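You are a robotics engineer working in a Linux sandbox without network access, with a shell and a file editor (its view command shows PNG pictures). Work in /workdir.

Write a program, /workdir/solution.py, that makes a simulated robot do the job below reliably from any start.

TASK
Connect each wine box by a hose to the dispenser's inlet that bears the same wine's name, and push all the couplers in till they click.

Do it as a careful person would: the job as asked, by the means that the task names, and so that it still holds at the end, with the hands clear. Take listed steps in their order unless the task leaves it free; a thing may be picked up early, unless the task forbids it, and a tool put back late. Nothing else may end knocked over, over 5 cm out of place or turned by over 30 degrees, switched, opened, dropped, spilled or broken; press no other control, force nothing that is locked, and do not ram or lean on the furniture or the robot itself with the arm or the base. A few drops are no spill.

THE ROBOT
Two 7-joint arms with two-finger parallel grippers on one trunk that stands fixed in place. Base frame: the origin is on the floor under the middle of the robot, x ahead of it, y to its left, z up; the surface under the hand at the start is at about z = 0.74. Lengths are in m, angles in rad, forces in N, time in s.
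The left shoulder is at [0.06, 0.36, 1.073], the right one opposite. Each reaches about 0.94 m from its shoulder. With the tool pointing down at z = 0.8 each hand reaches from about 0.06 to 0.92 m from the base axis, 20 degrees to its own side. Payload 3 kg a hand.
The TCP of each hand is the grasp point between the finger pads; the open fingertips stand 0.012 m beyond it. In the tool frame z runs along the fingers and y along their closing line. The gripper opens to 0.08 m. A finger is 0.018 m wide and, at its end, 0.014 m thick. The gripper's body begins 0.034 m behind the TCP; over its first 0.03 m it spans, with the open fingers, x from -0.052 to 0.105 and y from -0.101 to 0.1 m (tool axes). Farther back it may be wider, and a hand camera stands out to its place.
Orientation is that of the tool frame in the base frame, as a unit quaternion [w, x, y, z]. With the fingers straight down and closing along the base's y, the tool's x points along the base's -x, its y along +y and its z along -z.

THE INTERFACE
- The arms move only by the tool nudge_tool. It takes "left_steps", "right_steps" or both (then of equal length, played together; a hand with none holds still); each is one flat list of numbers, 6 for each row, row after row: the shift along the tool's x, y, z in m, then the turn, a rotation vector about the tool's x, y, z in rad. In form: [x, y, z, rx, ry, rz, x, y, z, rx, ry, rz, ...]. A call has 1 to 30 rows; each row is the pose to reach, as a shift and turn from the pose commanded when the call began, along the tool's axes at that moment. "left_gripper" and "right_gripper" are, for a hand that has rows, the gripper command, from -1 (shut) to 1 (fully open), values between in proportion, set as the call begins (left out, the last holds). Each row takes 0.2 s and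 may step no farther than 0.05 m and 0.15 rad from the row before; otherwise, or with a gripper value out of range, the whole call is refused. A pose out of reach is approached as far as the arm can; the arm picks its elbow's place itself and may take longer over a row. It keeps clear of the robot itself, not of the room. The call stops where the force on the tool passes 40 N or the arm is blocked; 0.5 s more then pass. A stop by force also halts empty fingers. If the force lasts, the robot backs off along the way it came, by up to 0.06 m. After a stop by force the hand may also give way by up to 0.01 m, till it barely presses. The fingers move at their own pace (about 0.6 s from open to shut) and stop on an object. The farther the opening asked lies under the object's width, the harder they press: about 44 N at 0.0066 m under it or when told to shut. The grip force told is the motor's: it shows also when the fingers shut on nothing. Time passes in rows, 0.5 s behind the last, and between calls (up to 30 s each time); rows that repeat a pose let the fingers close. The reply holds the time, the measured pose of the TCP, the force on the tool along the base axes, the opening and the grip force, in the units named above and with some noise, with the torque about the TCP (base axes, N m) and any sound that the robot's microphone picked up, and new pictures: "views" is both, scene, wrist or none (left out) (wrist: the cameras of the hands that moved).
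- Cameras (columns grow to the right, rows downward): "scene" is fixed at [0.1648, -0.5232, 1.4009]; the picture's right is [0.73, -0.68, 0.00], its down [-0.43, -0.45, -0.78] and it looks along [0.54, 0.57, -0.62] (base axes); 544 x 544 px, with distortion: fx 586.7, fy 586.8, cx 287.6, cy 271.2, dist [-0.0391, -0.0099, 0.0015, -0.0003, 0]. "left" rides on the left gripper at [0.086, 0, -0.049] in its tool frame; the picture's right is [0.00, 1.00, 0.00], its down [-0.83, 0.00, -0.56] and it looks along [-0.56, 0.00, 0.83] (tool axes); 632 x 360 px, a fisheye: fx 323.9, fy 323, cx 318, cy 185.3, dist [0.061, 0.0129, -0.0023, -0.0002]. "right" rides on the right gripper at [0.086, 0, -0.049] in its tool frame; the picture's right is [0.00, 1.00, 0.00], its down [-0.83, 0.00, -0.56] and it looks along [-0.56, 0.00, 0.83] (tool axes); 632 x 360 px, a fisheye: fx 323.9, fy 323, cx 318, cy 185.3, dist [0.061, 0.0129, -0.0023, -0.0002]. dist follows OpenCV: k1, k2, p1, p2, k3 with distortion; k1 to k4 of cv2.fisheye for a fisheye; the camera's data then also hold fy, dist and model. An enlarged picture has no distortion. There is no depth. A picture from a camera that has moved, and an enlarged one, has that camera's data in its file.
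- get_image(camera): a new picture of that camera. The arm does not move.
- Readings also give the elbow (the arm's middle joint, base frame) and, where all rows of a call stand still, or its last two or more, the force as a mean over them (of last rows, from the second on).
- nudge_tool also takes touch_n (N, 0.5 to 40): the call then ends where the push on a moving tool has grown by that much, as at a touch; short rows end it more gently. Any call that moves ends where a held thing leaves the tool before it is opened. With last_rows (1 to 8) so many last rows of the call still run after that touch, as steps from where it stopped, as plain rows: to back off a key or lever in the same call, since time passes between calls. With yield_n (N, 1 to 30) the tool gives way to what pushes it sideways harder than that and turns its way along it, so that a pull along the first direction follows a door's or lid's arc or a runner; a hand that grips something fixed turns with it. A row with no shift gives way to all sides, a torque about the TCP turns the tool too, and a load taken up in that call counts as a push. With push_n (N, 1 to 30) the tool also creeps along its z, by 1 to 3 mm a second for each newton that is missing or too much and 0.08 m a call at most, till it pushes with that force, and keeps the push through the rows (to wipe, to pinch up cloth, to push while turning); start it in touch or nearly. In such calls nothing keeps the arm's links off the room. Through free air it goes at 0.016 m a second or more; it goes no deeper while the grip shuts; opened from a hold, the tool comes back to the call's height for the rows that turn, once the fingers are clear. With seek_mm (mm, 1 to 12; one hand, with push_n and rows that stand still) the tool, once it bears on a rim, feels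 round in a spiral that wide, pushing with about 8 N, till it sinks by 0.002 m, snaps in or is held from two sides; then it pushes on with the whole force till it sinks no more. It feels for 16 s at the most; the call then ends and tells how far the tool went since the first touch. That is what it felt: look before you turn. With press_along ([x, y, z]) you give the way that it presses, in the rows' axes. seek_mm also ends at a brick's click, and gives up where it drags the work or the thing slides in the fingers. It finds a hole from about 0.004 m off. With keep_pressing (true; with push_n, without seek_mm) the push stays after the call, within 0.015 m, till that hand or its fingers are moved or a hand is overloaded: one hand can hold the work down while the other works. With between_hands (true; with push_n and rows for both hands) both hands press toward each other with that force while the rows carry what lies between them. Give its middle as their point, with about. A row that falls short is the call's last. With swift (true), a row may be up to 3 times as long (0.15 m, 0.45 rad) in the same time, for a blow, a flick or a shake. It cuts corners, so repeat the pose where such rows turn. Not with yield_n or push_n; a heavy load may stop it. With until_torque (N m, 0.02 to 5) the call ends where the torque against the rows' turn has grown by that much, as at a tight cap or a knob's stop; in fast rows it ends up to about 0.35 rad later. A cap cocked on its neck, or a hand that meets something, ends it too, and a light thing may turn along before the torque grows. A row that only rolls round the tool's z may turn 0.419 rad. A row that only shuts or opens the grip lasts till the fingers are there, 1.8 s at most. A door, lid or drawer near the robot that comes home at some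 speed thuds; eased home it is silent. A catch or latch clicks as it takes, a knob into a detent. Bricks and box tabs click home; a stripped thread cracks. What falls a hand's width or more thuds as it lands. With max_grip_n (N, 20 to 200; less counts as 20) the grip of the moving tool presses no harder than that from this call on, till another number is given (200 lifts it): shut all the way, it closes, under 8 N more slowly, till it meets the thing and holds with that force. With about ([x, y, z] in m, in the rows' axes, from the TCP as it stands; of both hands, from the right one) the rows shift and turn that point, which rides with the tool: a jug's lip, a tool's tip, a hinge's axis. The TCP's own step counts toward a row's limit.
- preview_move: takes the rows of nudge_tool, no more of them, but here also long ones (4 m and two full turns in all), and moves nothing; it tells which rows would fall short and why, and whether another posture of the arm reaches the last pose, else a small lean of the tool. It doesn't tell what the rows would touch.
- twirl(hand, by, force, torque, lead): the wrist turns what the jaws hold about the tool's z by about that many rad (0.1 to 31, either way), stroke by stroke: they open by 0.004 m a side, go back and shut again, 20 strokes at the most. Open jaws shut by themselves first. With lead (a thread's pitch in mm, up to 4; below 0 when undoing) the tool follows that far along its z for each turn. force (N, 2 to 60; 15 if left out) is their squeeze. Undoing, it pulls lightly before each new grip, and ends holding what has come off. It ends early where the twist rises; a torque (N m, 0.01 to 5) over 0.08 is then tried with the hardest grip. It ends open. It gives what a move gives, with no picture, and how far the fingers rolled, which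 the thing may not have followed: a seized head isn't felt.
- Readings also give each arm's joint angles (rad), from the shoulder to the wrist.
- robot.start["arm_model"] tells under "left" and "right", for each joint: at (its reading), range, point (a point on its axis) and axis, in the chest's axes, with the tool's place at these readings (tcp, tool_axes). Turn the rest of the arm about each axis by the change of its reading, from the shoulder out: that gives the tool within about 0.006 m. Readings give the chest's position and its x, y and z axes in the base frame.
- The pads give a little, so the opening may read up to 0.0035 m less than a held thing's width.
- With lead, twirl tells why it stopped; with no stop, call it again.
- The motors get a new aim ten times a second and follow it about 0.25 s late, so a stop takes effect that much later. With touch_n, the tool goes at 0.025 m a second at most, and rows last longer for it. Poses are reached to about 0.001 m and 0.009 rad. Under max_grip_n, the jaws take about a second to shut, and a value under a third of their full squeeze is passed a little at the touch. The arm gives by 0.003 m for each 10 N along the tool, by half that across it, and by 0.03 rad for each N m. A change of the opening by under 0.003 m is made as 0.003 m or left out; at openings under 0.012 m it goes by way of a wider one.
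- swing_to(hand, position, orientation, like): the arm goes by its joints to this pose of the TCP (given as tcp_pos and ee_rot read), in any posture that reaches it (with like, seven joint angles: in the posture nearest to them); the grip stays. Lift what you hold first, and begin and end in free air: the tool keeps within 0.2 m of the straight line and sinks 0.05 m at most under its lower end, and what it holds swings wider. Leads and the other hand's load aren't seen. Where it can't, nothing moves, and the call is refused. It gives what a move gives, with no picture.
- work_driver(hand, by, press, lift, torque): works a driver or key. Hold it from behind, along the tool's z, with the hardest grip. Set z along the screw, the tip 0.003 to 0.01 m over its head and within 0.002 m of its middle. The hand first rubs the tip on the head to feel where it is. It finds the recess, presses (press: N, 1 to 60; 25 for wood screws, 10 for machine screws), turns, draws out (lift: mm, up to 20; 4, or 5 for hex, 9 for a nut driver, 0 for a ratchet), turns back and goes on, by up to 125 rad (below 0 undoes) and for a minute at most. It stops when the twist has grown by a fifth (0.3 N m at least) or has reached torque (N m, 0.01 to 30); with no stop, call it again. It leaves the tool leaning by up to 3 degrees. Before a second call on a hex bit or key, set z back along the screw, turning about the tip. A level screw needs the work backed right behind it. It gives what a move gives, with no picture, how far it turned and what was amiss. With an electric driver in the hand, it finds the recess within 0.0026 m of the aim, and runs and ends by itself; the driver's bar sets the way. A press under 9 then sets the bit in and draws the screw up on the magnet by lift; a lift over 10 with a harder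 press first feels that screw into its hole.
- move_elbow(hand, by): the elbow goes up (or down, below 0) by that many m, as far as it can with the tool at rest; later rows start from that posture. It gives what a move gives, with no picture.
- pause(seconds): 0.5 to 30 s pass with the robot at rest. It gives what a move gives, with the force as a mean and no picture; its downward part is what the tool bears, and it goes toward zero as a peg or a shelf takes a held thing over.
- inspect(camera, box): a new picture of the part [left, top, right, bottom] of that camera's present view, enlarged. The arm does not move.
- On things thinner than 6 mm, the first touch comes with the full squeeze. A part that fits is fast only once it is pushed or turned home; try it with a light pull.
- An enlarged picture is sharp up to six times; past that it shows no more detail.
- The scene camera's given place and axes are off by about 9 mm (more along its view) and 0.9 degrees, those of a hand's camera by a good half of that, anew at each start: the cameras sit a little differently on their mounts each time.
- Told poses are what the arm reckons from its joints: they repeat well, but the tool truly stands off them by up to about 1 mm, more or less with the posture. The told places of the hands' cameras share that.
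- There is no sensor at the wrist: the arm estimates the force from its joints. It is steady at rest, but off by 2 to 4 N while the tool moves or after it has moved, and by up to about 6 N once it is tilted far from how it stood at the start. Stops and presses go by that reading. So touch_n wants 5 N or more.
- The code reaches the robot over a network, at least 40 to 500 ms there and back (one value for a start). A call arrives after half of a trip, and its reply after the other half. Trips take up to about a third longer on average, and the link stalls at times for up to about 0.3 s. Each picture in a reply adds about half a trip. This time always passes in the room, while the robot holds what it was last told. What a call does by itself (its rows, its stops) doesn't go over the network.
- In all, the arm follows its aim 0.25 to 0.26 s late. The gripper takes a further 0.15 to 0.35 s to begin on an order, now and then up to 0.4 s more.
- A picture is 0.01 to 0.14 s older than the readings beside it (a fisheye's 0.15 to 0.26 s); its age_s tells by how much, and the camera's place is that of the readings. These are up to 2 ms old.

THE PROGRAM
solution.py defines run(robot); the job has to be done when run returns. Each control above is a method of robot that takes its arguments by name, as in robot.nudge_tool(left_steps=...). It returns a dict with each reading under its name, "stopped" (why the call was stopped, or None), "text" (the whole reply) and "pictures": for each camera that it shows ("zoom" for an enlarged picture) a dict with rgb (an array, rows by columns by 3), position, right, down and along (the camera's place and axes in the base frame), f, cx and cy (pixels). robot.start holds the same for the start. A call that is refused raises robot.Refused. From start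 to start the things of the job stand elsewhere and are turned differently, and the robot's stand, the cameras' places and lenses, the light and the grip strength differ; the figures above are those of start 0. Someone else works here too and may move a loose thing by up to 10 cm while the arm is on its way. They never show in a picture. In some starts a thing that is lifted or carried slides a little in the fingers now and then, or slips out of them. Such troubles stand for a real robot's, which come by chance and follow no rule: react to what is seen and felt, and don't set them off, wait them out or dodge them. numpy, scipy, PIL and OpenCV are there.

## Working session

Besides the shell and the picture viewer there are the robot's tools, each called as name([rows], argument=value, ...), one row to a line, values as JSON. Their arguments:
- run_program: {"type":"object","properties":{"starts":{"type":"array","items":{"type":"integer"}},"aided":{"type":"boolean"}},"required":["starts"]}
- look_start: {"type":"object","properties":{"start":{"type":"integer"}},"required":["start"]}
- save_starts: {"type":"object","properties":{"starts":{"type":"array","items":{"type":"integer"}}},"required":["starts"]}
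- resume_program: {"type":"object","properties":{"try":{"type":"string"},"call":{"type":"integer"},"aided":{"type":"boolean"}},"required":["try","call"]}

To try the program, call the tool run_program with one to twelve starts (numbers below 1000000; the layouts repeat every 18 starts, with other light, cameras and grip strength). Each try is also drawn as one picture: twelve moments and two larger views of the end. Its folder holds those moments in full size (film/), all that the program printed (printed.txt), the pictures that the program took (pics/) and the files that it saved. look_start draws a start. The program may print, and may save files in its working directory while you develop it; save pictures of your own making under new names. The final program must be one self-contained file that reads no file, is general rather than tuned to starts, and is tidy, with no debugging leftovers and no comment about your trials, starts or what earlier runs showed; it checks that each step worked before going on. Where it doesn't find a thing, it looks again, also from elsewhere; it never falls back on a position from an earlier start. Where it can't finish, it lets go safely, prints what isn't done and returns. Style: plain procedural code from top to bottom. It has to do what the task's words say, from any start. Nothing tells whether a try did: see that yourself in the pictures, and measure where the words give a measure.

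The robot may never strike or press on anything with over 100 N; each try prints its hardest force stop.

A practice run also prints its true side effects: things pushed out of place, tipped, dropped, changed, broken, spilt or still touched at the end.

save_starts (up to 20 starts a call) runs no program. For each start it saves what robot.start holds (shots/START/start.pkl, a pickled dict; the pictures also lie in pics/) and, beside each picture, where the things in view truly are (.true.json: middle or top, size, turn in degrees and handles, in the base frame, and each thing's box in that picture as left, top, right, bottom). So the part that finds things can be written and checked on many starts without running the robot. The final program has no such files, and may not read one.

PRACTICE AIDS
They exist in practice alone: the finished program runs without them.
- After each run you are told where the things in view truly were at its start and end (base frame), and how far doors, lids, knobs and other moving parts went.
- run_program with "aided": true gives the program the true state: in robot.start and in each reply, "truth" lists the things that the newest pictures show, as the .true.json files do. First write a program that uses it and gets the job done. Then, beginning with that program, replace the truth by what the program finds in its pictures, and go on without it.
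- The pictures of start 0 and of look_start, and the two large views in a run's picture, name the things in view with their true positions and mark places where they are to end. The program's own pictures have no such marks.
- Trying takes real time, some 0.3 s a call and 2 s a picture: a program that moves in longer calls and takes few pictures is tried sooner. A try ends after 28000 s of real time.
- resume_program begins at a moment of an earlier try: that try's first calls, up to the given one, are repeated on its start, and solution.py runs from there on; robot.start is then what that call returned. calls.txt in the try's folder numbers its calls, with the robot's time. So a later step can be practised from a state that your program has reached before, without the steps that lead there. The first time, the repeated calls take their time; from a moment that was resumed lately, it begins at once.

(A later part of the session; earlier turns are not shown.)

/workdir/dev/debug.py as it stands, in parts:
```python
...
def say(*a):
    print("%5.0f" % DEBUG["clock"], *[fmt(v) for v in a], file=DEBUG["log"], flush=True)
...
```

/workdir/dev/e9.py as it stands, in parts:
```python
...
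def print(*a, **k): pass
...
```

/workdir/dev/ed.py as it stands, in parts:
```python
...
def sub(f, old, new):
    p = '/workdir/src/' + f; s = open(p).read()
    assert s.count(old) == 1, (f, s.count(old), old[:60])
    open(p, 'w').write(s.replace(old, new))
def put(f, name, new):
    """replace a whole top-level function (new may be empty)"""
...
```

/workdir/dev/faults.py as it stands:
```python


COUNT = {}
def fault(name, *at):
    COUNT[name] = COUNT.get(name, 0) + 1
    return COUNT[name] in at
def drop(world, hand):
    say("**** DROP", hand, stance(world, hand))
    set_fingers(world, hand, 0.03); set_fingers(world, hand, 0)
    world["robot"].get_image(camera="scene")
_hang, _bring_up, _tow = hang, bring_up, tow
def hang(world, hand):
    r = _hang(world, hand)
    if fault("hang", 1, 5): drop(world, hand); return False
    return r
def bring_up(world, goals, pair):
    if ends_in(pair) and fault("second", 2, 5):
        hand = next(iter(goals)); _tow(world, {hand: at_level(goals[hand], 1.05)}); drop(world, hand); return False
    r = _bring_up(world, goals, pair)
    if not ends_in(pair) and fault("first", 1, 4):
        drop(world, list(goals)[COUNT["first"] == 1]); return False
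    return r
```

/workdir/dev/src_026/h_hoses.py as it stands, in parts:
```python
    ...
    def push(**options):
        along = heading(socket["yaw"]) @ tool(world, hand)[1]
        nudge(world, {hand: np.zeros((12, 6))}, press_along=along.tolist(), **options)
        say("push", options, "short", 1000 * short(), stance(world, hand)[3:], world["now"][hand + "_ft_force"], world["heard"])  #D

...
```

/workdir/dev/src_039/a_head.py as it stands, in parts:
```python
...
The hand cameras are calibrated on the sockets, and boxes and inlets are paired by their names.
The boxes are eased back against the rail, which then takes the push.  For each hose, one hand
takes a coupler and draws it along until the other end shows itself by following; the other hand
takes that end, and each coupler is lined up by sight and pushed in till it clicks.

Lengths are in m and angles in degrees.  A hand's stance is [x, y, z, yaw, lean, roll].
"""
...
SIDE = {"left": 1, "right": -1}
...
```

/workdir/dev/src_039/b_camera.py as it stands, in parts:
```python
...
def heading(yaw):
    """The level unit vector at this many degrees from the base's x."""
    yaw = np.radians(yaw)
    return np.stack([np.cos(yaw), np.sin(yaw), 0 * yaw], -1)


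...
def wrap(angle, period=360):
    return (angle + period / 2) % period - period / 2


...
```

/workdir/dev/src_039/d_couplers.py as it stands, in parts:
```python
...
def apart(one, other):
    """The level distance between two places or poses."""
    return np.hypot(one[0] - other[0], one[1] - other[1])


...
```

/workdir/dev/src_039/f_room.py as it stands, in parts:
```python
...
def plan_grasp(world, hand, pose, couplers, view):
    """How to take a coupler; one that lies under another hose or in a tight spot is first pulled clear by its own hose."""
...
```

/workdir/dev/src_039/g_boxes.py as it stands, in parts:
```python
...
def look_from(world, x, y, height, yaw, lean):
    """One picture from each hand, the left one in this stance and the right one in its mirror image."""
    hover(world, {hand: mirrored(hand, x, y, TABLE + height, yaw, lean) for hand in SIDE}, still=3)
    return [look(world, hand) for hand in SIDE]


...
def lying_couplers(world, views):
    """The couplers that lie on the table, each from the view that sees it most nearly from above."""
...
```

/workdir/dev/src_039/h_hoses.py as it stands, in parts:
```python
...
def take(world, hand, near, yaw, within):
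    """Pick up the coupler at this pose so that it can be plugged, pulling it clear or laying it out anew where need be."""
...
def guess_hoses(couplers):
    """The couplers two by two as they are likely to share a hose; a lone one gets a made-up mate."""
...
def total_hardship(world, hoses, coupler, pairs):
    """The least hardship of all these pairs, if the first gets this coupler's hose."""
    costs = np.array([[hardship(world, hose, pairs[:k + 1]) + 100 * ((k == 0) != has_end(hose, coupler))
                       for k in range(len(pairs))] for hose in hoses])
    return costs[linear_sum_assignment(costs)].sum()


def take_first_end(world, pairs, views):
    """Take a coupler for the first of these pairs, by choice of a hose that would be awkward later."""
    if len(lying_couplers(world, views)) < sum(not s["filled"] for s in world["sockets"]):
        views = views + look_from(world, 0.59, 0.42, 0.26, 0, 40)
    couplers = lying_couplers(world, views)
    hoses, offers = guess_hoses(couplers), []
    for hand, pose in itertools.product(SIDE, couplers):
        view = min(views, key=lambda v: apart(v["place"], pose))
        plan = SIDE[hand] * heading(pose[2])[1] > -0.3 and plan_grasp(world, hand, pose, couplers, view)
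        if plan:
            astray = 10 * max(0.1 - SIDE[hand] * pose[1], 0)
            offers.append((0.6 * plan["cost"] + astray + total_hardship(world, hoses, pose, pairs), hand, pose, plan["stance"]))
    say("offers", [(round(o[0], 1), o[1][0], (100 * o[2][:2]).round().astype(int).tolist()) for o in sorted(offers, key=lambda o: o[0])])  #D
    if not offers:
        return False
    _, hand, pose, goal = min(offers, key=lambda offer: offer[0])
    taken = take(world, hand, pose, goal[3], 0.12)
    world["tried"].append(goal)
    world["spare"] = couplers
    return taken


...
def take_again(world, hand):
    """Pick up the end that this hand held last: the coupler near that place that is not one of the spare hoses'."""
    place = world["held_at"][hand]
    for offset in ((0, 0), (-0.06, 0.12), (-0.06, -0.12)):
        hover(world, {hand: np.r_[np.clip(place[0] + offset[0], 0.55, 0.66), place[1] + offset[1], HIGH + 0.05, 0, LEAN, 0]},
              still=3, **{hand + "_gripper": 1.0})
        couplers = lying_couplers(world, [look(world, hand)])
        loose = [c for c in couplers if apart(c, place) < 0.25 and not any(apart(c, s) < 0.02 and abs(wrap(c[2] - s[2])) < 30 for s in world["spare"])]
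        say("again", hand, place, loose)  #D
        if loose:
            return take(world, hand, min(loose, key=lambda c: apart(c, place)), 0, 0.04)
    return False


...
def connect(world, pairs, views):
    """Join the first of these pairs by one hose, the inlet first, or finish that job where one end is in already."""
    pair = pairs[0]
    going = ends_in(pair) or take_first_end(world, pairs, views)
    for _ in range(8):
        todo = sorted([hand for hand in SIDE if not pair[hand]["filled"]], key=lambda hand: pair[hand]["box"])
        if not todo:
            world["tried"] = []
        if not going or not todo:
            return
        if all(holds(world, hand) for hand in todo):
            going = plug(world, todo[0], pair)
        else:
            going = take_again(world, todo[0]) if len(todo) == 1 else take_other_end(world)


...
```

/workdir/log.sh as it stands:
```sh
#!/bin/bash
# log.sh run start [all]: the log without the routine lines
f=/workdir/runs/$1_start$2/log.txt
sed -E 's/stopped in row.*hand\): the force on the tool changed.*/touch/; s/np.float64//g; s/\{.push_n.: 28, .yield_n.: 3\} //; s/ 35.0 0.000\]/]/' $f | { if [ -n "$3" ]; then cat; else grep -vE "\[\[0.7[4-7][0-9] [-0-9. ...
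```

View /tmp/m.png

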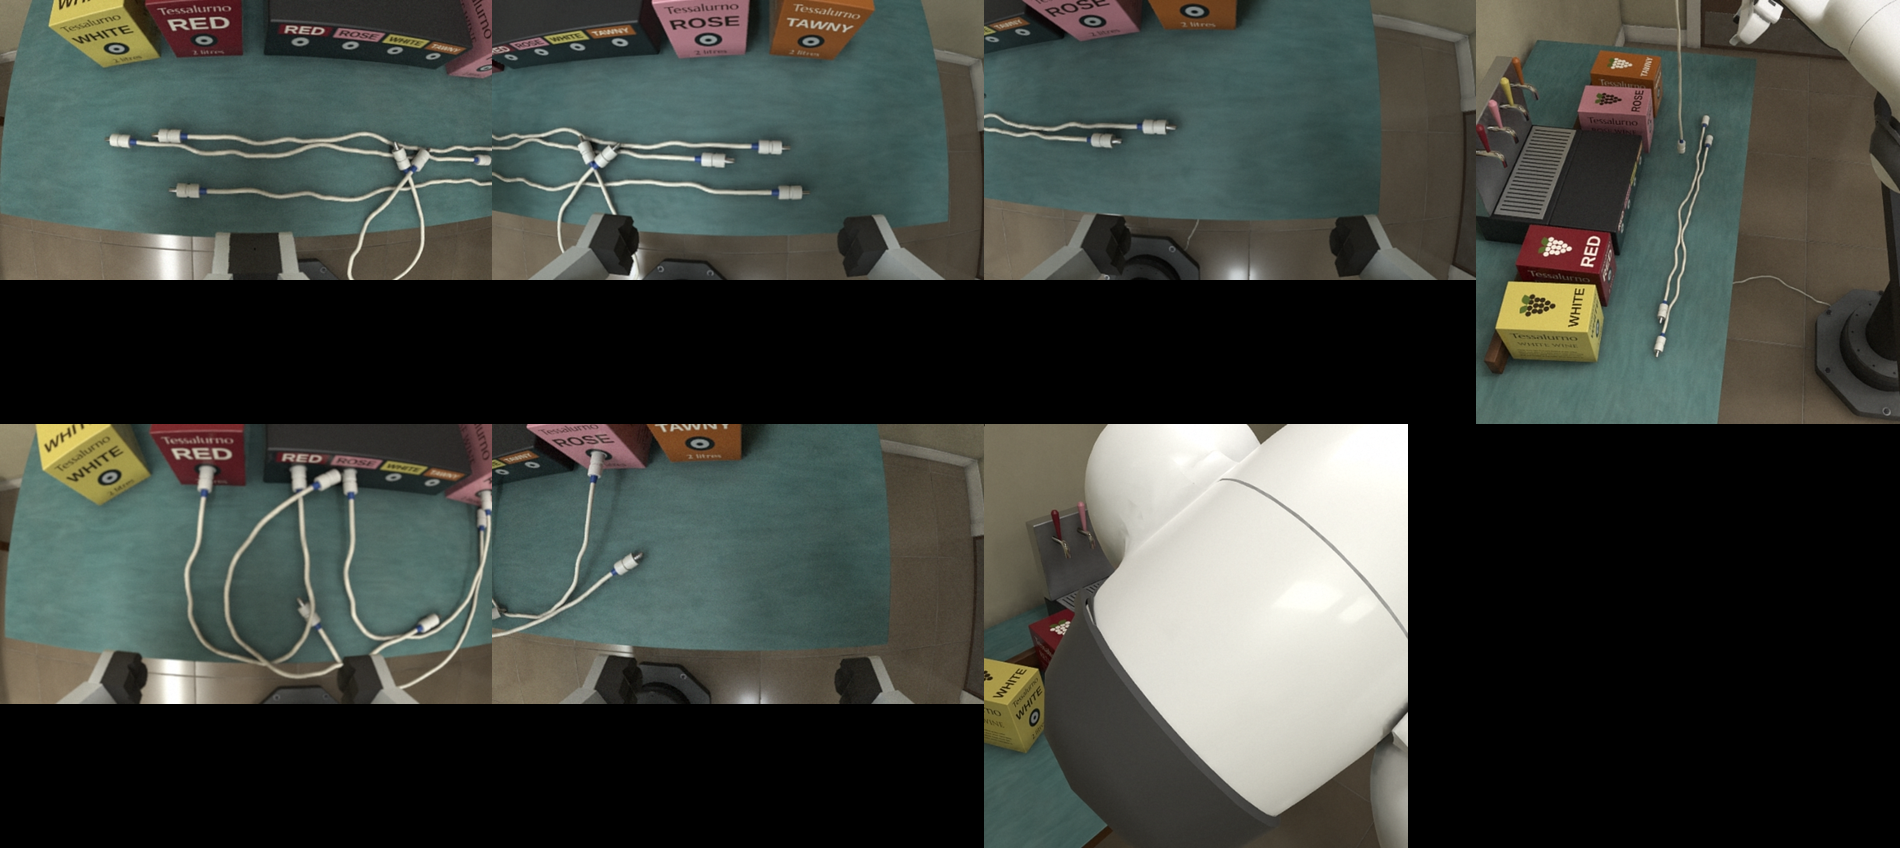

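```bash
cd /workdir && python3 - <<'E'
exec(open('dev/ed.py').read())
put('h_hoses.py','take_first_end','''
def lies_anew(world, coupler):
    """Whether a coupler lies where none of the spare hoses' ends was seen."""
    return not any(apart(coupler, spare) < 0.02 and abs(wrap(coupler[2] - spare[2])) < 30 for spare in world["spare"])


def take_first_end(world, pairs, views):
    """Take a coupler for the first of these pairs: of a hose that came down on the others, else of one that would be awkward later."""
    if len(lying_couplers(world, views)) < sum(not s["filled"] for s in world["sockets"]):
        views = views + look_from(world, 0.59, 0.42, 0.26, 0, 40)
    couplers = lying_couplers(world, views)
    hoses, offers = guess_hoses(couplers), []
    for hand, pose in itertools.product(SIDE, couplers):
        view = min(views, key=lambda v: apart(v["place"], pose))
        plan = SIDE[hand] * heading(pose[2])[1] > -0.3 and plan_grasp(world, hand, pose, couplers, view)
        if plan:
            cost = 0.6 * plan["cost"] + 10 * max(0.1 - SIDE[hand] * pose[1], 0) + total_hardship(world, hoses, pose, pairs)
            offers.append((cost - 25 * lies_anew(world, pose), hand, pose, plan["stance"]))
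    say("offers", [(round(o[0], 1), o[1][0], (100 * o[2][:2]).round().astype(int).tolist()) for o in sorted(offers, key=lambda o: o[0])])  #D
    if not offers:
        return False
    _, hand, pose, goal = min(offers, key=lambda offer: offer[0])
    taken = take(world, hand, pose, goal[3], 0.12)
    world["tried"].append(goal)
    world["spare"] = couplers
    return taken
''')
sub('h_hoses.py','''and not any(apart(c, s) < 0.02 and abs(wrap(c[2] - s[2])) < 30 for s in world["spare"])]''','''and lies_anew(world, c)]''')
sub('h_hoses.py','''            world["tried"] = []
''','''            world.update(tried=[], spare=[])
''')
E
cat src/z_main.py dev/faults.py > /tmp/main.py; ./build.sh dev /tmp/main.py
```

```text
1308 solution.py
```

run_program(starts=[168,173])

```text
start 168: the program ran to its end; ended at 1444 s after 459 calls; force stops 0; side effects: none; picture: runs/041_start168/film.png
truly, at the start (base frame, m): wine hose middle [0.594, 0.006, 0.744]; hose coupler middle [0.596, 0.302, 0.749], turned 0.0 degrees; hose coupler middle [0.591, -0.291, 0.749], turned 0.0 degrees; wine hose middle [0.648, 0.108, 0.744]; hose coupler middle [0.664, 0.404, 0.749], turned -3.0 degrees; hose coupler middle [0.634, -0.188, 0.749], turned -3.0 degrees; wine hose middle [0.662, 0.033, 0.744]; hose coupler middle [0.673, 0.329, 0.749], turned -2.0 degrees; hose coupler middle [0.652, -0.264, 0.749], turned -2.0 degrees; wine hose middle [0.721, 0.11, 0.744]; hose coupler middle [0.708, 0.406, 0.749], turned 2.0 degrees; hose coupler middle [0.734, -0.186, 0.749], turned 2.0 degrees; tawny wine box middle [0.826, -0.315, 0.807], turned -92.0 degrees; rose wine box middle [0.85, -0.175, 0.807], turned -87.0 degrees
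truly, at the end (base frame, m): wine hose middle [0.633, -0.035, 0.762]; hose coupler middle [0.776, 0.085, 0.789], turned -85.0 degrees; hose coupler middle [0.777, -0.171, 0.789], turned 96.0 degrees; wine hose middle [0.652, 0.206, 0.774]; hose coupler middle [0.774, 0.403, 0.79], turned -85.0 degrees; hose coupler middle [0.776, 0.015, 0.79], turned 93.0 degrees; wine hose middle [0.634, -0.184, 0.771]; hose coupler middle [0.776, -0.055, 0.79], turned 90.0 degrees; hose coupler middle [0.777, -0.317, 0.79], turned 90.0 degrees; wine hose middle [0.626, 0.222, 0.765]; hose coupler middle [0.776, 0.154, 0.789], turned -103.0 degrees; hose coupler middle [0.778, 0.281, 0.79], turned -89.0 degrees; rose wine box middle [0.876, -0.171, 0.807], turned -90.0 degrees; red wine box middle [0.876, 0.281, 0.807], turned -90.0 degrees; tawny wine box middle [0.876, -0.317, 0.807], turned -90.0 degrees; white wine box middle [0.872, 0.412, 0.807], turned -85.0 degrees
Done: every box is connected to its inlet, and each coupler has clicked.

start 173: the program ran to its end; ended at 1510 s after 473 calls; force stops 0; side effects: none; picture: runs/041_start173/film.png
truly, at the start (base frame, m): wine hose middle [0.665, -0.082, 0.747]; hose coupler middle [0.741, 0.196, 0.749], turned -39.0 degrees; hose coupler middle [0.657, -0.377, 0.749], turned 1.0 degrees; wine hose middle [0.645, 0.124, 0.744]; hose coupler middle [0.649, 0.42, 0.749], turned -1.0 degrees; hose coupler middle [0.626, -0.171, 0.749], turned -9.0 degrees; wine hose middle [0.7, -0.005, 0.744]; hose coupler middle [0.662, 0.289, 0.749], turned 12.0 degrees; hose coupler middle [0.73, -0.301, 0.749], turned 5.0 degrees; wine hose middle [0.676, 0.079, 0.749]; hose coupler middle [0.689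, 0.367, 0.749], turned -165.0 degrees; hose coupler middle [0.565, -0.189, 0.749], turned -31.0 degrees; red wine box middle [0.865, 0.271, 0.807], turned -93.0 degrees; rose wine box middle [0.868, -0.182, 0.807], turned -95.0 degrees; white wine box middle [0.848, 0.453, 0.807], turned -61.0 degrees; tawny wine box middle [0.875, -0.31, 0.807], turned -90.0 degrees
truly, at the end (base frame, m): wine hose middle [0.634, -0.171, 0.765]; hose coupler middle [0.776, -0.055, 0.79], turned -88.0 degrees; hose coupler middle [0.777, -0.31, 0.79], turned 92.0 degrees; wine hose middle [0.654, 0.199, 0.774]; hose coupler middle [0.775, 0.414, 0.79], turned -63.0 degrees; hose coupler middle [0.776, 0.015, 0.79], turned 91.0 degrees; wine hose middle [0.633, -0.04, 0.762]; hose coupler middle [0.776, 0.085, 0.79], turned -87.0 degrees; hose coupler middle [0.774, -0.174, 0.79], turned 87.0 degrees; wine hose middle [0.625, 0.218, 0.766]; hose coupler middle [0.776, 0.273, 0.79], turned 87.0 degrees; hose coupler middle [0.776, 0.155, 0.79], turned 90.0 degrees; rose wine box middle [0.872, -0.182, 0.807], turned -95.0 degrees; red wine box middle [0.874, 0.269, 0.807], turned -92.0 degrees; tawny wine box middle [0.876, -0.31, 0.807], turned -90.0 degrees; white wine box middle [0.863, 0.46, 0.807], turned -63.0 degrees
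Done: every box is connected to its inlet, and each coupler has clicked.
```

```bash
cd /workdir && cp -r src dev/src_041 && for s in 168 173; do echo "-- $s: $(grep -c DROP runs/041_start$s/log.txt) drops"; ./log.sh 041 $s | grep -E "DROP|===|hangs False|limit|anew" | cut -c1-90; done; grep -l "push anew" runs/*/log.txt
cat > dev/faults2.py <<'E'


COUNT = {}
def fault(name, *at):
    COUNT[name] = COUNT.get(name, 0) + 1
    return COUNT[name] in at
_push_home = push_home
def push_home(world, hand, socket):
    if fault("push", 1, 3, 7, 10):
        say("**** NO PUSH", hand)
        return False
    return _push_home(world, hand, socket)
E
cat src/z_main.py dev/faults2.py > /tmp/main.py; ./build.sh dev /tmp/main.py
```

```text
-- 168: 6 drops
  121 === pair [0.280 0.155]
  193 **** DROP left [0.731 -0.052 1.4 0.232 84.8 0.254]
  202 === pair [0.280 0.154]
  360 **** DROP left [0.660 0.573 0.964 59.8 35.1 -0.188]
  574 === pair [0.085 -0.179]
  741 **** DROP right [0.713 -0.183 1.1 2.5 35.3 0.035]
  825 === pair [-0.055 -0.315]
  897 **** DROP right [0.729 0.050 1.4 0.077 85.1 0.084]
  906 === pair [-0.055 -0.314]
 1033 **** DROP left [0.716 -0.055 0.796 0.402 35.2 -0.248]
 1220 === pair [0.404 0.015]
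 1372 **** DROP left [0.712 0.398 1.0 4.7 35.8 0.045]
-- 173: 6 drops
   73 === pair [0.277 0.155]
  145 **** DROP right [0.731 0.049 1.4 -0.162 85.4 -0.007]
  154 === pair [0.276 0.155]
  314 **** DROP left [0.659 0.575 0.965 59.9 35.3 0.096]
  522 === pair [0.085 -0.175]
  726 **** DROP right [0.710 -0.169 1.0 -4.7 35.1 -0.184]
  815 === pair [-0.055 -0.311]
  889 **** DROP left [0.731 -0.049 1.4 0.239 85.1 0.091]
  898 === pair [-0.055 -0.311]
 1037 **** DROP left [0.717 -0.054 0.796 -0.434 37.8 0.149]
 1230 === pair [0.420 0.015]
 1439 **** DROP left [0.717 0.389 1.1 28.4 38.6 -20.9]
1298 solution.py
```

run_program(starts=[164])

```text
start 164: the program ran to its end; ended at 1109 s after 387 calls; force stops 0; side effects: none; picture: runs/042_start164/film.png
truly, at the start (base frame, m): wine hose middle [0.631, -0.181, 0.746]; hose coupler middle [0.768, 0.066, 0.749], turned -48.0 degrees; hose coupler middle [0.625, -0.463, 0.749], turned 16.0 degrees; wine hose middle [0.717, 0.085, 0.744]; hose coupler middle [0.695, 0.38, 0.749], turned 4.0 degrees; hose coupler middle [0.74, -0.21, 0.749], turned 4.0 degrees; wine hose middle [0.671, -0.136, 0.746]; hose coupler middle [0.639, 0.159, 0.749], turned 5.0 degrees; hose coupler middle [0.688, -0.432, 0.749], turned -2.0 degrees; wine hose middle [0.627, -0.015, 0.745]; hose coupler middle [0.646, 0.277, 0.749], turned 5.0 degrees; hose coupler middle [0.524, -0.284, 0.749], turned -39.0 degrees; red wine box middle [0.875, 0.18, 0.807], turned -90.0 degrees; white wine box middle [0.84, 0.317, 0.807], turned -75.0 degrees; rose wine box middle [0.868, -0.274, 0.807], turned -89.0 degrees; tawny wine box middle [0.868, -0.402, 0.807], turned -86.0 degrees
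truly, at the end (base frame, m): wine hose middle [0.649, 0.105, 0.769]; hose coupler middle [0.771, 0.301, 0.79], turned -79.0 degrees; hose coupler middle [0.776, -0.085, 0.79], turned 89.0 degrees; wine hose middle [0.628, 0.121, 0.761]; hose coupler middle [0.777, 0.181, 0.79], turned -88.0 degrees; hose coupler middle [0.776, 0.054, 0.789], turned 96.0 degrees; wine hose middle [0.633, -0.265, 0.766]; hose coupler middle [0.776, -0.155, 0.79], turned -89.0 degrees; hose coupler middle [0.776, -0.4, 0.79], turned 94.0 degrees; wine hose middle [0.633, -0.143, 0.764]; hose coupler middle [0.776, -0.015, 0.79], turned -87.0 degrees; hose coupler middle [0.777, -0.273, 0.79], turned 92.0 degrees; red wine box middle [0.876, 0.18, 0.807], turned -90.0 degrees; rose wine box middle [0.876, -0.273, 0.807], turned -90.0 degrees; white wine box middle [0.868, 0.32, 0.807], turned -79.0 degrees; tawny wine box middle [0.875, -0.399, 0.807], turned -89.0 degrees
Done: every box is connected to its inlet, and each coupler has clicked.
```

```bash
cd /workdir && ./log.sh 042 164 all | grep -A5 "NO PUSH" | cut -c1-150; ./log.sh 042 164 | grep -E "===|again|lay down|hangs False"
```

```text
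  292 **** NO PUSH right
  292 push anew right
  300    ! right [[0.773 0.056 0.798 0.348 32.5 0.376]]  [heard: snap] []
  300 push short -17.3 [0.348 32.5 0.376] [-22.6 -4.8 1.4] heard: snap
  308 plug left [0.789 0.180 0.790] roll 0 room 0.018
  340 grip left tip [40.9 0.044 -8.6] way [0.068 0.834] match 0.590 free 26.6 gap 16.4
--
  348 **** NO PUSH left
  348 push anew left
  356 push short -10.4 [-0.033 33.1 -0.110] [-31.1 1.8 0.300] 
  361 push short -10.9 [-0.141 30.9 -0.080] [-29.0 0.000 1.3] 
  365 push short -11.0 [0.029 28.9 0.111] [-30.1 -1.0 1.0] 
  369 push short -13.5 [0.303 27.0 0.281] [-23.2 -1.7 -0.500] 
--
  682 **** NO PUSH right
  682 push anew right
  691 push short -9.8 [1.1 33.5 0.756] [-24.5 -0.600 1.3] 
  695 push short -13.0 [0.336 32.7 0.737] [-28.4 -0.800 1.4] 
  699    ! right [[0.775 -0.272 0.799 0.766 31.0 0.620]]  [heard: snap] []
  699 push short -17.7 [0.766 31.0 0.620] [-27.8 -0.900 1.9] heard: snap
--
  894 **** NO PUSH right
  894 push anew right
  902 push short -15.8 [4.5 33.7 -0.277] [-26.8 -1.9 2.1] 
  906 push short -19.7 [4.2 32.4 0.201] [-27.1 0.700 1.9] 
  910    ! right [[0.775 -0.400 0.800 2.7 30.7 1.1]]  [heard: snap] []
  910 push short -24.8 [2.7 30.7 1.1] [-26.1 0.500 -0.400] heard: snap
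   66 === pair [0.180 0.055]
  388 lay down left [0.705 0.480 45.0]
  407 === pair [0.184 0.055]
  411 again left [0.702 0.477 0.761] [[0.702 0.480 48.0]]
  490 === pair [-0.015 -0.274]
  710 === pair [-0.155 -0.407]
  921 === pair [0.302 -0.085]
```

```bash
cd /workdir && python3 - <<'E'
exec(open('dev/ed.py').read())
sub('a_head.py','''The boxes are eased back against the rail, which then takes the push.  For each hose, one hand
takes a coupler and draws it along until the other end shows itself by following; the other hand
takes that end, and each coupler is lined up by sight and pushed in till it clicks.
''','''The boxes are eased back against the rail, which then takes the push.  For each hose, one hand
takes a coupler, lifts it till the hose hangs free of the others, lays the hose out on top of them
and draws it along until its far end shows itself by following.  The other hand takes that end,
and each coupler is lined up by sight and pushed in till it clicks.
''')
E
./build.sh final && python3 - <<'E'
import ast,re
s=open('/workdir/solution.py').read(); t=ast.parse(s)
names=[n.name for n in t.body if isinstance(n,ast.FunctionDef)]+[x.id for n in t.body if isinstance(n,ast.Assign) for x in ast.walk(n.targets[0]) if isinstance(x,ast.Name)]
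print('unused:',[n for n in names if len(re.findall(r'\b'+n+r'\b',s))<2])
for f in ast.walk(t):
    if isinstance(f,ast.FunctionDef):
        loads={x.id for x in ast.walk(f) if isinstance(x,ast.Name) and isinstance(x.ctx,ast.Load)}
        st={x.id for x in ast.walk(f) if isinstance(x,ast.Name) and isinstance(x.ctx,ast.Store)}|{a.arg for a in f.args.args}
        if st-loads-{'_'}: print(f.name, st-loads-{'_'})
L=s.split('\n'); print(len(L), 'over120:',sum(len(l)>120 for l in L),'over130:',sum(len(l)>130 for l in L), 'max',max(map(len,L)))
print(re.findall(r'\b(?:say|keep|trace|truth|open|pickle)\(',s))
E
cat src/c_sockets.py
```

```text
1239 solution.py
unused: ['bearing', 'run']
1240 over120: 40 over130: 12 max 152
[]


# ---------------------------------------------------------------- sockets, boxes and names

def on_face(centre, yaw, left, up):
    """Points on the upright face through centre that is met going along yaw."""
    return centre + np.multiply.outer(left, heading(yaw + 90)) + np.multiply.outer(up, UP)


def ring_score(view, grey, centres, yaw):
    """How much these points look like the middle of a pale ring with a dark hole on dark ground."""
    turn = np.linspace(0, 2 * np.pi, 10, endpoint=False)
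    circle = on_face(np.zeros(3), yaw, np.cos(turn), np.sin(turn))
    hole, _ = sample(view, centres, grey)
    ring, _ = sample(view, centres[..., None, :] + 0.68 * RING_RADIUS * circle, grey)
    ground, inside = sample(view, centres[..., None, :] + 1.35 * RING_RADIUS * circle, grey)
    pale = ring.mean(-1) - ring.std(-1)
    dark = ground.mean(-1) + ground.std(-1)
    return inside.all(-1) * np.minimum(pale - dark, 2 * (pale - hole)) / (ring.mean(-1) + 15)


def fit_ring(view, centre, yaw):
    """The middle of the ring near centre, in the plane of its face; None where there is no ring."""
    grey = view["rgb"].mean(-1)
    turn = np.linspace(0, 2 * np.pi, 48, endpoint=False)
    radii = np.linspace(0.6, 1.4, 41) * RING_RADIUS
    for _ in range(3):
        values, inside = sample(view, on_face(centre, yaw, np.outer(np.cos(turn), radii), np.outer(np.sin(turn), radii)), grey)
        if not inside.all():
            return None
        fall = np.maximum(-ndimage.gaussian_filter1d(values, 2, order=1, mode="nearest"), 1e-6) ** 4
        edge = fall @ radii / fall.sum(1)
        terms = np.column_stack([np.ones_like(turn), np.cos(turn), np.sin(turn), np.cos(2 * turn), np.sin(2 * turn)])
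        weight = np.ones_like(turn)
        for _ in range(5):
            shape = np.linalg.lstsq(terms * weight[:, None], edge * weight, rcond=None)[0]
            miss = np.abs(terms @ shape - edge)
            weight = 1 / np.hypot(1, miss / 0.0003)
        centre = on_face(centre, yaw, shape[1], shape[2])
    if np.percentile(miss, 80) > 0.0006 or abs(shape[0] / RING_RADIUS - 1) > 0.25:
        return None
    return centre


def find_rings(view):
    """Open sockets in one picture, placed as if they were at the sockets' height."""
    x, y = np.meshgrid(np.arange(0.62, 0.9, 0.0014), np.arange(-0.62, 0.62, 0.0014), indexing="ij")
    grid = np.stack([x, y, np.full_like(x, SOCKET_Z)], -1)
    grey = view["rgb"].mean(-1)
    level, inside = sample(view, grid, grey)
    likely = inside & (sample(view, grid + 0.68 * RING_RADIUS * heading(90), grey)[0] > level + 5)
    likely &= sample(view, grid - 0.68 * RING_RADIUS * heading(90), grey)[0] > level + 5
    if not likely.any():
        return []
    yaws = range(-40, 41, 10)
    scores = np.zeros((len(yaws),) + x.shape)
    for k, yaw in enumerate(yaws):
        scores[k][likely] = ring_score(view, grey, grid[likely], yaw)
    best = scores.max(0)
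    fits = [fit_ring(view, grid[i, j], yaws[scores[:, i, j].argmax()])
            for i, j in np.argwhere((best > 0.25) & (best == ndimage.maximum_filter(best, 21)))]
    return [at_height(view, fit, SOCKET_Z) for fit in fits if fit is not None]


def gather(places, within, least):
    """Indices of the groups of places that lie together."""
    near = (np.abs(places[:, None] - places)[..., :2] < within).all(-1)
    groups = []
    while near.any() and near.sum(1).max() >= least:
        groups.append(np.flatnonzero(near[near.sum(1).argmax()]))
        near[groups[-1]] = near[:, groups[-1]] = False
    return groups


def calibrate(world, views):
    """Work out how the cameras sit on their mounts, from rings that many pictures share."""
    spread = np.tile([0.004, 0.004, 0.008, 0.008, 0.008, 0.008], 2)
    for within in ((0.04, 0.025), (0.008, 0.008)):
        sights = [(view, ring) for view in views for ring in find_rings(view)]
        places = np.reshape([ring for _, ring in sights], (-1, 3))
        groups = gather(places, within, 3)
        if not groups:
            return
        seen = [(sights[i][0], project(*sights[i]), k) for k, group in enumerate(groups) for i in group]

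        def misses(guess):
            for hand, mount in zip(SIDE, guess[:12].reshape(2, 6)):
                world["mount"][hand] = mount
            for view in views:
                remount(view, world["mount"][view["hand"]])
            rings = np.column_stack([guess[13:].reshape(-1, 2), np.full(len(groups), guess[12])])
            errors = [(project(view, rings[k]) - pixel) / 0.3 for view, pixel, k in seen]
            return np.r_[np.ravel(errors), guess[:12] / spread, (guess[12] - SOCKET_Z) / 0.0005]

        first = np.concatenate([*world["mount"].values(), [SOCKET_Z], *[np.median(places[g, :2], 0) for g in groups]])
        misses(least_squares(misses, first, loss="soft_l1", x_scale=0.01, ftol=1e-5).x)


def box_yaw(views, socket, yaws):
    """Which of these turns lays the outline of the box with this socket on its edges in the pictures."""
    foot, top = TABLE - SOCKET_Z, TABLE + BOX_HEIGHT - SOCKET_Z
    half = BOX_WIDTH / 2
    ends = [((0, -half, foot), (0, half, foot)), ((0, -half, top), (0, half, top))]
    for side in (-half, half):
        ends += [((0, side, foot), (0, side, top)), ((0, side, top), (BOX_DEPTH, side, top))]
    edges = np.array([np.linspace(a, b, 30)[1:-1] for a, b in ends])
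    curves = socket + np.einsum("yij,enj->yeni", Rotation.from_euler("z", yaws[:, None], degrees=True).as_matrix(), edges)
    changes = np.array([contrast(view, curves, cv2.GaussianBlur(view["rgb"], (0, 0), 0.8), 1) for view in views])
    return yaws[(changes / (changes + 25)).sum((0, 2, 3)).argmax()]


def ring_near(view, place, yaw):
    """The likeliest middle of a pale ring that is expected at this place."""
    ahead, left = (np.ravel(grid) for grid in np.meshgrid(*2 * [np.arange(-0.012, 0.0121, 0.0004)]))
    centres = on_face(place, yaw, left, 0 * left) + np.outer(ahead, heading(yaw))
    turn = np.linspace(0, 2 * np.pi, 24, endpoint=False)
    circle = RING_RADIUS * on_face(np.zeros(3), yaw, np.cos(turn), np.sin(turn))
    inner, outer = (sample(view, centres[:, None] + share * circle, view["rgb"].mean(-1))[0] for share in (0.85, 1.15))
    return centres[np.tanh(8 * (inner - outer) / (inner + outer + 10)).mean(1).argmax()]


def fit_mouth(view, place, yaw):
    """The place and yaw of the ring that fills an enlarged picture, and how sharply it stands out."""
    turn = np.linspace(0, 2 * np.pi, 80, endpoint=False)

    def misfit(offsets, image, step):
        middle = place + offsets[:3] @ view["axes"] / 1000
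        rim = on_face(middle, yaw + offsets[3], RING_RADIUS * np.cos(turn), RING_RADIUS * np.sin(turn))
        return -contrast(view, rim, image, step).mean()

    offsets = np.zeros(4)
    for step in (12, 4, 1.5):
        image = cv2.GaussianBlur(view["rgb"], (0, 0), step)
        offsets = descend(misfit, offsets, step * np.array([0.05, 0.05, 0.3, 0.3]), image, step)
    sharpness = misfit(offsets, image, step) / min(misfit(offsets, image, 12), -1)
    return place + offsets[:3] @ view["axes"] / 1000, yaw + offsets[3], sharpness


def locate_sockets(views, least):
    """The open sockets that so many of these pictures show; a box's has a bright face round it, an inlet a dark one."""
    sights = [(view, ring) for view in views for ring in find_rings(view)]
    places = np.reshape([ring for _, ring in sights], (-1, 3))
    sockets = []
    for group in sorted(gather(places, 0.006, least), key=lambda group: places[group[0], 0]):
        place, seen_in = np.median(places[group], 0), [sights[i][0] for i in group]
        if any(apart(place, socket["place"]) < 0.058 for socket in sockets):
            continue  # a round letter of the name above a socket
        row = on_face(place, 0, np.array([-0.007, 0.007, -0.03, -0.025, 0.025, 0.03]), np.zeros(6))
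        colours = np.array([sample(view, row)[0] for view in seen_in])
        box = np.median(colours[:, 2:] / (colours[:, :2].mean(1, keepdims=True) + 1), (0, 1)).max() > 0.45
        yaw = box_yaw(views, place, np.arange(-50, 50, 0.5)) if box else 0.0
        sockets.append({"place": place, "yaw": yaw, "box": box, "filled": False, "views": seen_in})
    return sockets


def name_likeness(box, inlet):
    """How well the letters over an inlet match those on a box."""
    def patch(view, socket, half, low, high, pixel):
        left, up = np.meshgrid(np.arange(half, -half, -pixel), np.arange(high, low, -pixel))
        return sample(view, on_face(socket["place"], socket["yaw"], left, up))[0]

    labels = [patch(view, inlet, 0.031, 0.021, 0.038, 0.0007) for view in inlet["views"]]
    fronts = [patch(view, box, 0.055, 0.02, 0.06, 0.0007 * scale) for view in box["views"] for scale in np.arange(0.9, 1.65, 0.05)]
    return max(cv2.matchTemplate(front, label, cv2.TM_CCOEFF_NORMED).max() for front in fronts for label in labels)


def pair_by_name(sockets):
    """Each box with its inlet, under the names of the hands that plug them."""
    boxes, inlets = [s for s in sockets if s["box"]], [s for s in sockets if not s["box"]]
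    likeness = np.array([[name_likeness(box, inlet) for inlet in inlets] for box in boxes])
    pairs = [(boxes[i], inlets[j]) for i, j in zip(*linear_sum_assignment(likeness, maximize=True))]
    return [dict(zip(SIDE, sorted(pair, key=lambda socket: -socket["place"][1]))) for pair in pairs]
```

```bash
cd /workdir && awk 'length>120 {print FILENAME":"FNR": "$0}' src/*.py | grep -v '#D$'
```

```text
src/c_sockets.py:28:         values, inside = sample(view, on_face(centre, yaw, np.outer(np.cos(turn), radii), np.outer(np.sin(turn), radii)), grey)
src/c_sockets.py:107:     curves = socket + np.einsum("yij,enj->yeni", Rotation.from_euler("z", yaws[:, None], degrees=True).as_matrix(), edges)
src/c_sockets.py:163:     fronts = [patch(view, box, 0.055, 0.02, 0.06, 0.0007 * scale) for view in box["views"] for scale in np.arange(0.9, 1.65, 0.05)]
src/d_couplers.py:68:         return np.column_stack([np.linspace(*np.broadcast_to(ahead, 2), 16), radius * np.sin(turn), radius * np.cos(turn)])
src/d_couplers.py:99:     offsets = min([descend(misfit, fit, [0.1, 0.1, 0.3, 0.5, 0.3], sharp, 1) for fit in best], key=lambda fit: misfit(fit, sharp, 1))
src/e_motion.py:52:         if any(np.linalg.norm(tool(world, hand)[0] - (starts[hand] + part[-1] * ways[hand])[:3]) > 0.012 for hand in goals):
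src/f_room.py:8:     body = [(x, y, z) for half, z in ((0.017, -0.034), (0.025, -0.07), (0.025, -0.11)) for x in (-half, half) for y in bar]
src/f_room.py:13:         finger = [(x, y, z) for x, z in ((0.009, 0.012), (0, 0.012), (-0.009, 0.012), (-0.009, 0)) for y in (0, 0.007, 0.014)]
src/f_room.py:14:         finger = np.array(finger + [(-0.011, 0.026, -0.02), (0.011, 0.026, -0.02)]) + np.reshape(gaps, (-1, 1, 1)) * [0, 0.5, 0]
src/f_room.py:21:     blocks = [(s["place"], s["yaw"], 0, BOX_DEPTH, BOX_WIDTH / 2, TABLE + (BOX_HEIGHT if s["box"] else DISPENSER_HEIGHT)) for s in sockets]
src/f_room.py:22:     return blocks + [(s["place"], s["yaw"], -0.05, 0, BODY_RADIUS, SOCKET_Z + BODY_RADIUS) for s in sockets if s["filled"]]
src/f_room.py:36:         outside = np.maximum(np.maximum(near - ahead, ahead - far), np.maximum(np.abs(left) - half, points[..., 2] - top))
src/f_room.py:62:     ahead, left = (np.ravel(grid) for grid in np.meshgrid(np.arange(-0.13, 0.061, 0.002), np.arange(-0.06, 0.061, 0.002)))
src/f_room.py:70:     stretches = [s["place"] - np.outer(np.arange(0.04, 0.115, 0.003), heading(s["yaw"])) for s in sockets if s["filled"]]
src/f_room.py:90:     """The best stance and opening to grip at one of these places (behind a coupler's middle, raised); None where there is no room.
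src/f_room.py:95:     choices = itertools.product(range(-65, 66, 5), (25, LEAN, 42, 49), (0.023, 0.027, 0.034, 0.045, 0.06, 0.08), (-0.005, 0, 0.005), holds_at)
src/f_room.py:98:     stances = np.column_stack([on_table(pose, -back, aside * gaps / 0.05) + np.outer(GRIP_RISE + rise, UP), yaws, lean, 0 * lean])
src/f_room.py:99:     cost = (twist / 30) ** 2 + ((lean - LEAN) / 12) ** 2 + 10 * gaps + 40 * np.abs(aside) + 400 * rise + 80 * (back - GRIP_BACK)
src/f_room.py:109:     room = np.min([clearance(hull, standing_blocks(world["sockets"])) - 0.003, clearance(hull, others + lying_blocks([pose])) - 0.001,
src/f_room.py:111:     across = on_table(pose, *(np.ravel(grid) for grid in np.meshgrid(crossings(world, view, pose), np.linspace(-0.03, 0.03, 13))))
src/f_room.py:126:     """How to take a coupler; one that lies under another hose or in a tight spot is first pulled clear by its own hose."""
src/f_room.py:133:     plan = best_grip(world, hand, pose, couplers, view, [(max(pull - 0.025, 0.035) + more, 0) for more in (0, 0.012, 0.024)])
src/f_room.py:142:     stances = np.column_stack([on_table(poses, np.zeros(1), np.zeros(1))[:, 0] + GRIP_RISE * UP, poses[:, 2], np.outer(np.ones(len(poses)), [LEAN, 0])])
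src/f_room.py:143:     room = np.minimum(clearance(hand_hull(stances, np.full(len(poses), 0.04)), standing_blocks(world["sockets"])), spare_reach(hand, stances))
src/f_room.py:144:     ahead, left = (np.ravel(grid) for grid in np.meshgrid(np.arange(-0.03, 0.031, 0.004), np.arange(-0.032, 0.033, 0.004)))
src/f_room.py:165:     best = np.argmax(np.minimum(room, 0.012) + 3 * np.minimum(spare_reach(hand, stances), 0.004) - 0.0001 * np.abs(rolls))
src/g_boxes.py:43:         gaps = np.reshape([apart(k["place"], s["place"]) + 0.02 * k["filled"] for k in known for s in seen], (len(known), -1))
src/h_hoses.py:6:     """How the coupler sits in the fingers, as its pin's tip and way in the tool's axes; None if it can't be plugged so."""
src/h_hoses.py:24:         choices = np.array([[*(np.r_[near[:2], HIGH] - back * heading(yaw)), yaw, LEAN, 0] for back in (0.042, 0.02, 0, -0.02)])
src/h_hoses.py:72:     legs = [leg for leg, last in zip(legs + [goals], [now] + legs) if any(np.abs(leg[hand] - last[hand]).max() > 0.003 for hand in goals)]
src/h_hoses.py:100:     """Pick up the coupler at this pose so that it can be plugged, pulling it clear or laying it out anew where need be."""
src/h_hoses.py:140:     return move(world, {hand: mirrored(hand, 0.73, -0.05, TABLE + HOSE_SPAN + 0.13, 0, 85)}, step=0.025, turn=6, touch_n=12)
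src/h_hoses.py:175:             hover(world, {other: mirrored(other, 0.6, HOSE_SPAN - out - 0.04, HIGH + 0.04, 0, LEAN)}, still=3, **{other + "_gripper": 1.0})
src/h_hoses.py:179:         moved = [c for c in couplers if all(apart(c, b) > 0.008 for b in before) and any(apart(c, g) < 0.04 for g in gone)]
src/h_hoses.py:195:     options = [(abs(apart(a, b) - HOSE_SPAN - 0.01) + 0.3 * abs(a[0] - b[0]), a, b) for a, b in itertools.combinations(couplers, 2)]
src/h_hoses.py:211:     aside = max(min([abs((np.r_[end[:2], 0] - s["place"]) @ heading(s["yaw"] + 90)) for s in plugged], default=1) for end in hose)
src/h_hoses.py:230:     """Take a coupler for the first of these pairs: of a hose that came down on the others, else of one that would be awkward later."""
src/h_hoses.py:239:             cost = 0.6 * plan["cost"] + 10 * max(0.1 - SIDE[hand] * pose[1], 0) + total_hardship(world, hoses, pose, pairs)
src/h_hoses.py:265:         hover(world, {hand: np.r_[np.clip(place[0] + offset[0], 0.55, 0.66), place[1] + offset[1], HIGH + 0.05, 0, LEAN, 0]},
src/z_main.py:6:     """Half-done pairs come first, then short loops near the middle, so that later hoses have few of them to get past."""
```

```bash
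cd /workdir && ls && wc -l src/*.py solution.py && cat build.sh && awk 'length>120 {print FILENAME":"FNR": "length}' src/*.py | wc -l
```

```text
__pycache__
brief.sh
build.sh
dev
log.sh
pics
runs
shots
solution.py
src
start0
v
    42 src/a_head.py
    80 src/b_camera.py
   172 src/c_sockets.py
   101 src/d_couplers.py
   129 src/e_motion.py
   166 src/f_room.py
   137 src/g_boxes.py
   397 src/h_hoses.py
    40 src/z_main.py
  1239 solution.py
  2503 total
#!/bin/bash
# build.sh dev [main file] | final
cd /workdir
if [ "$1" = final ]; then cat src/*.py | grep -v '#D$' > solution.py
else cat src/[a-y]_*.py dev/debug.py ${2:-src/z_main.py} > solution.py; fi
python3 -m py_compile solution.py && wc -l solution.py
46
```

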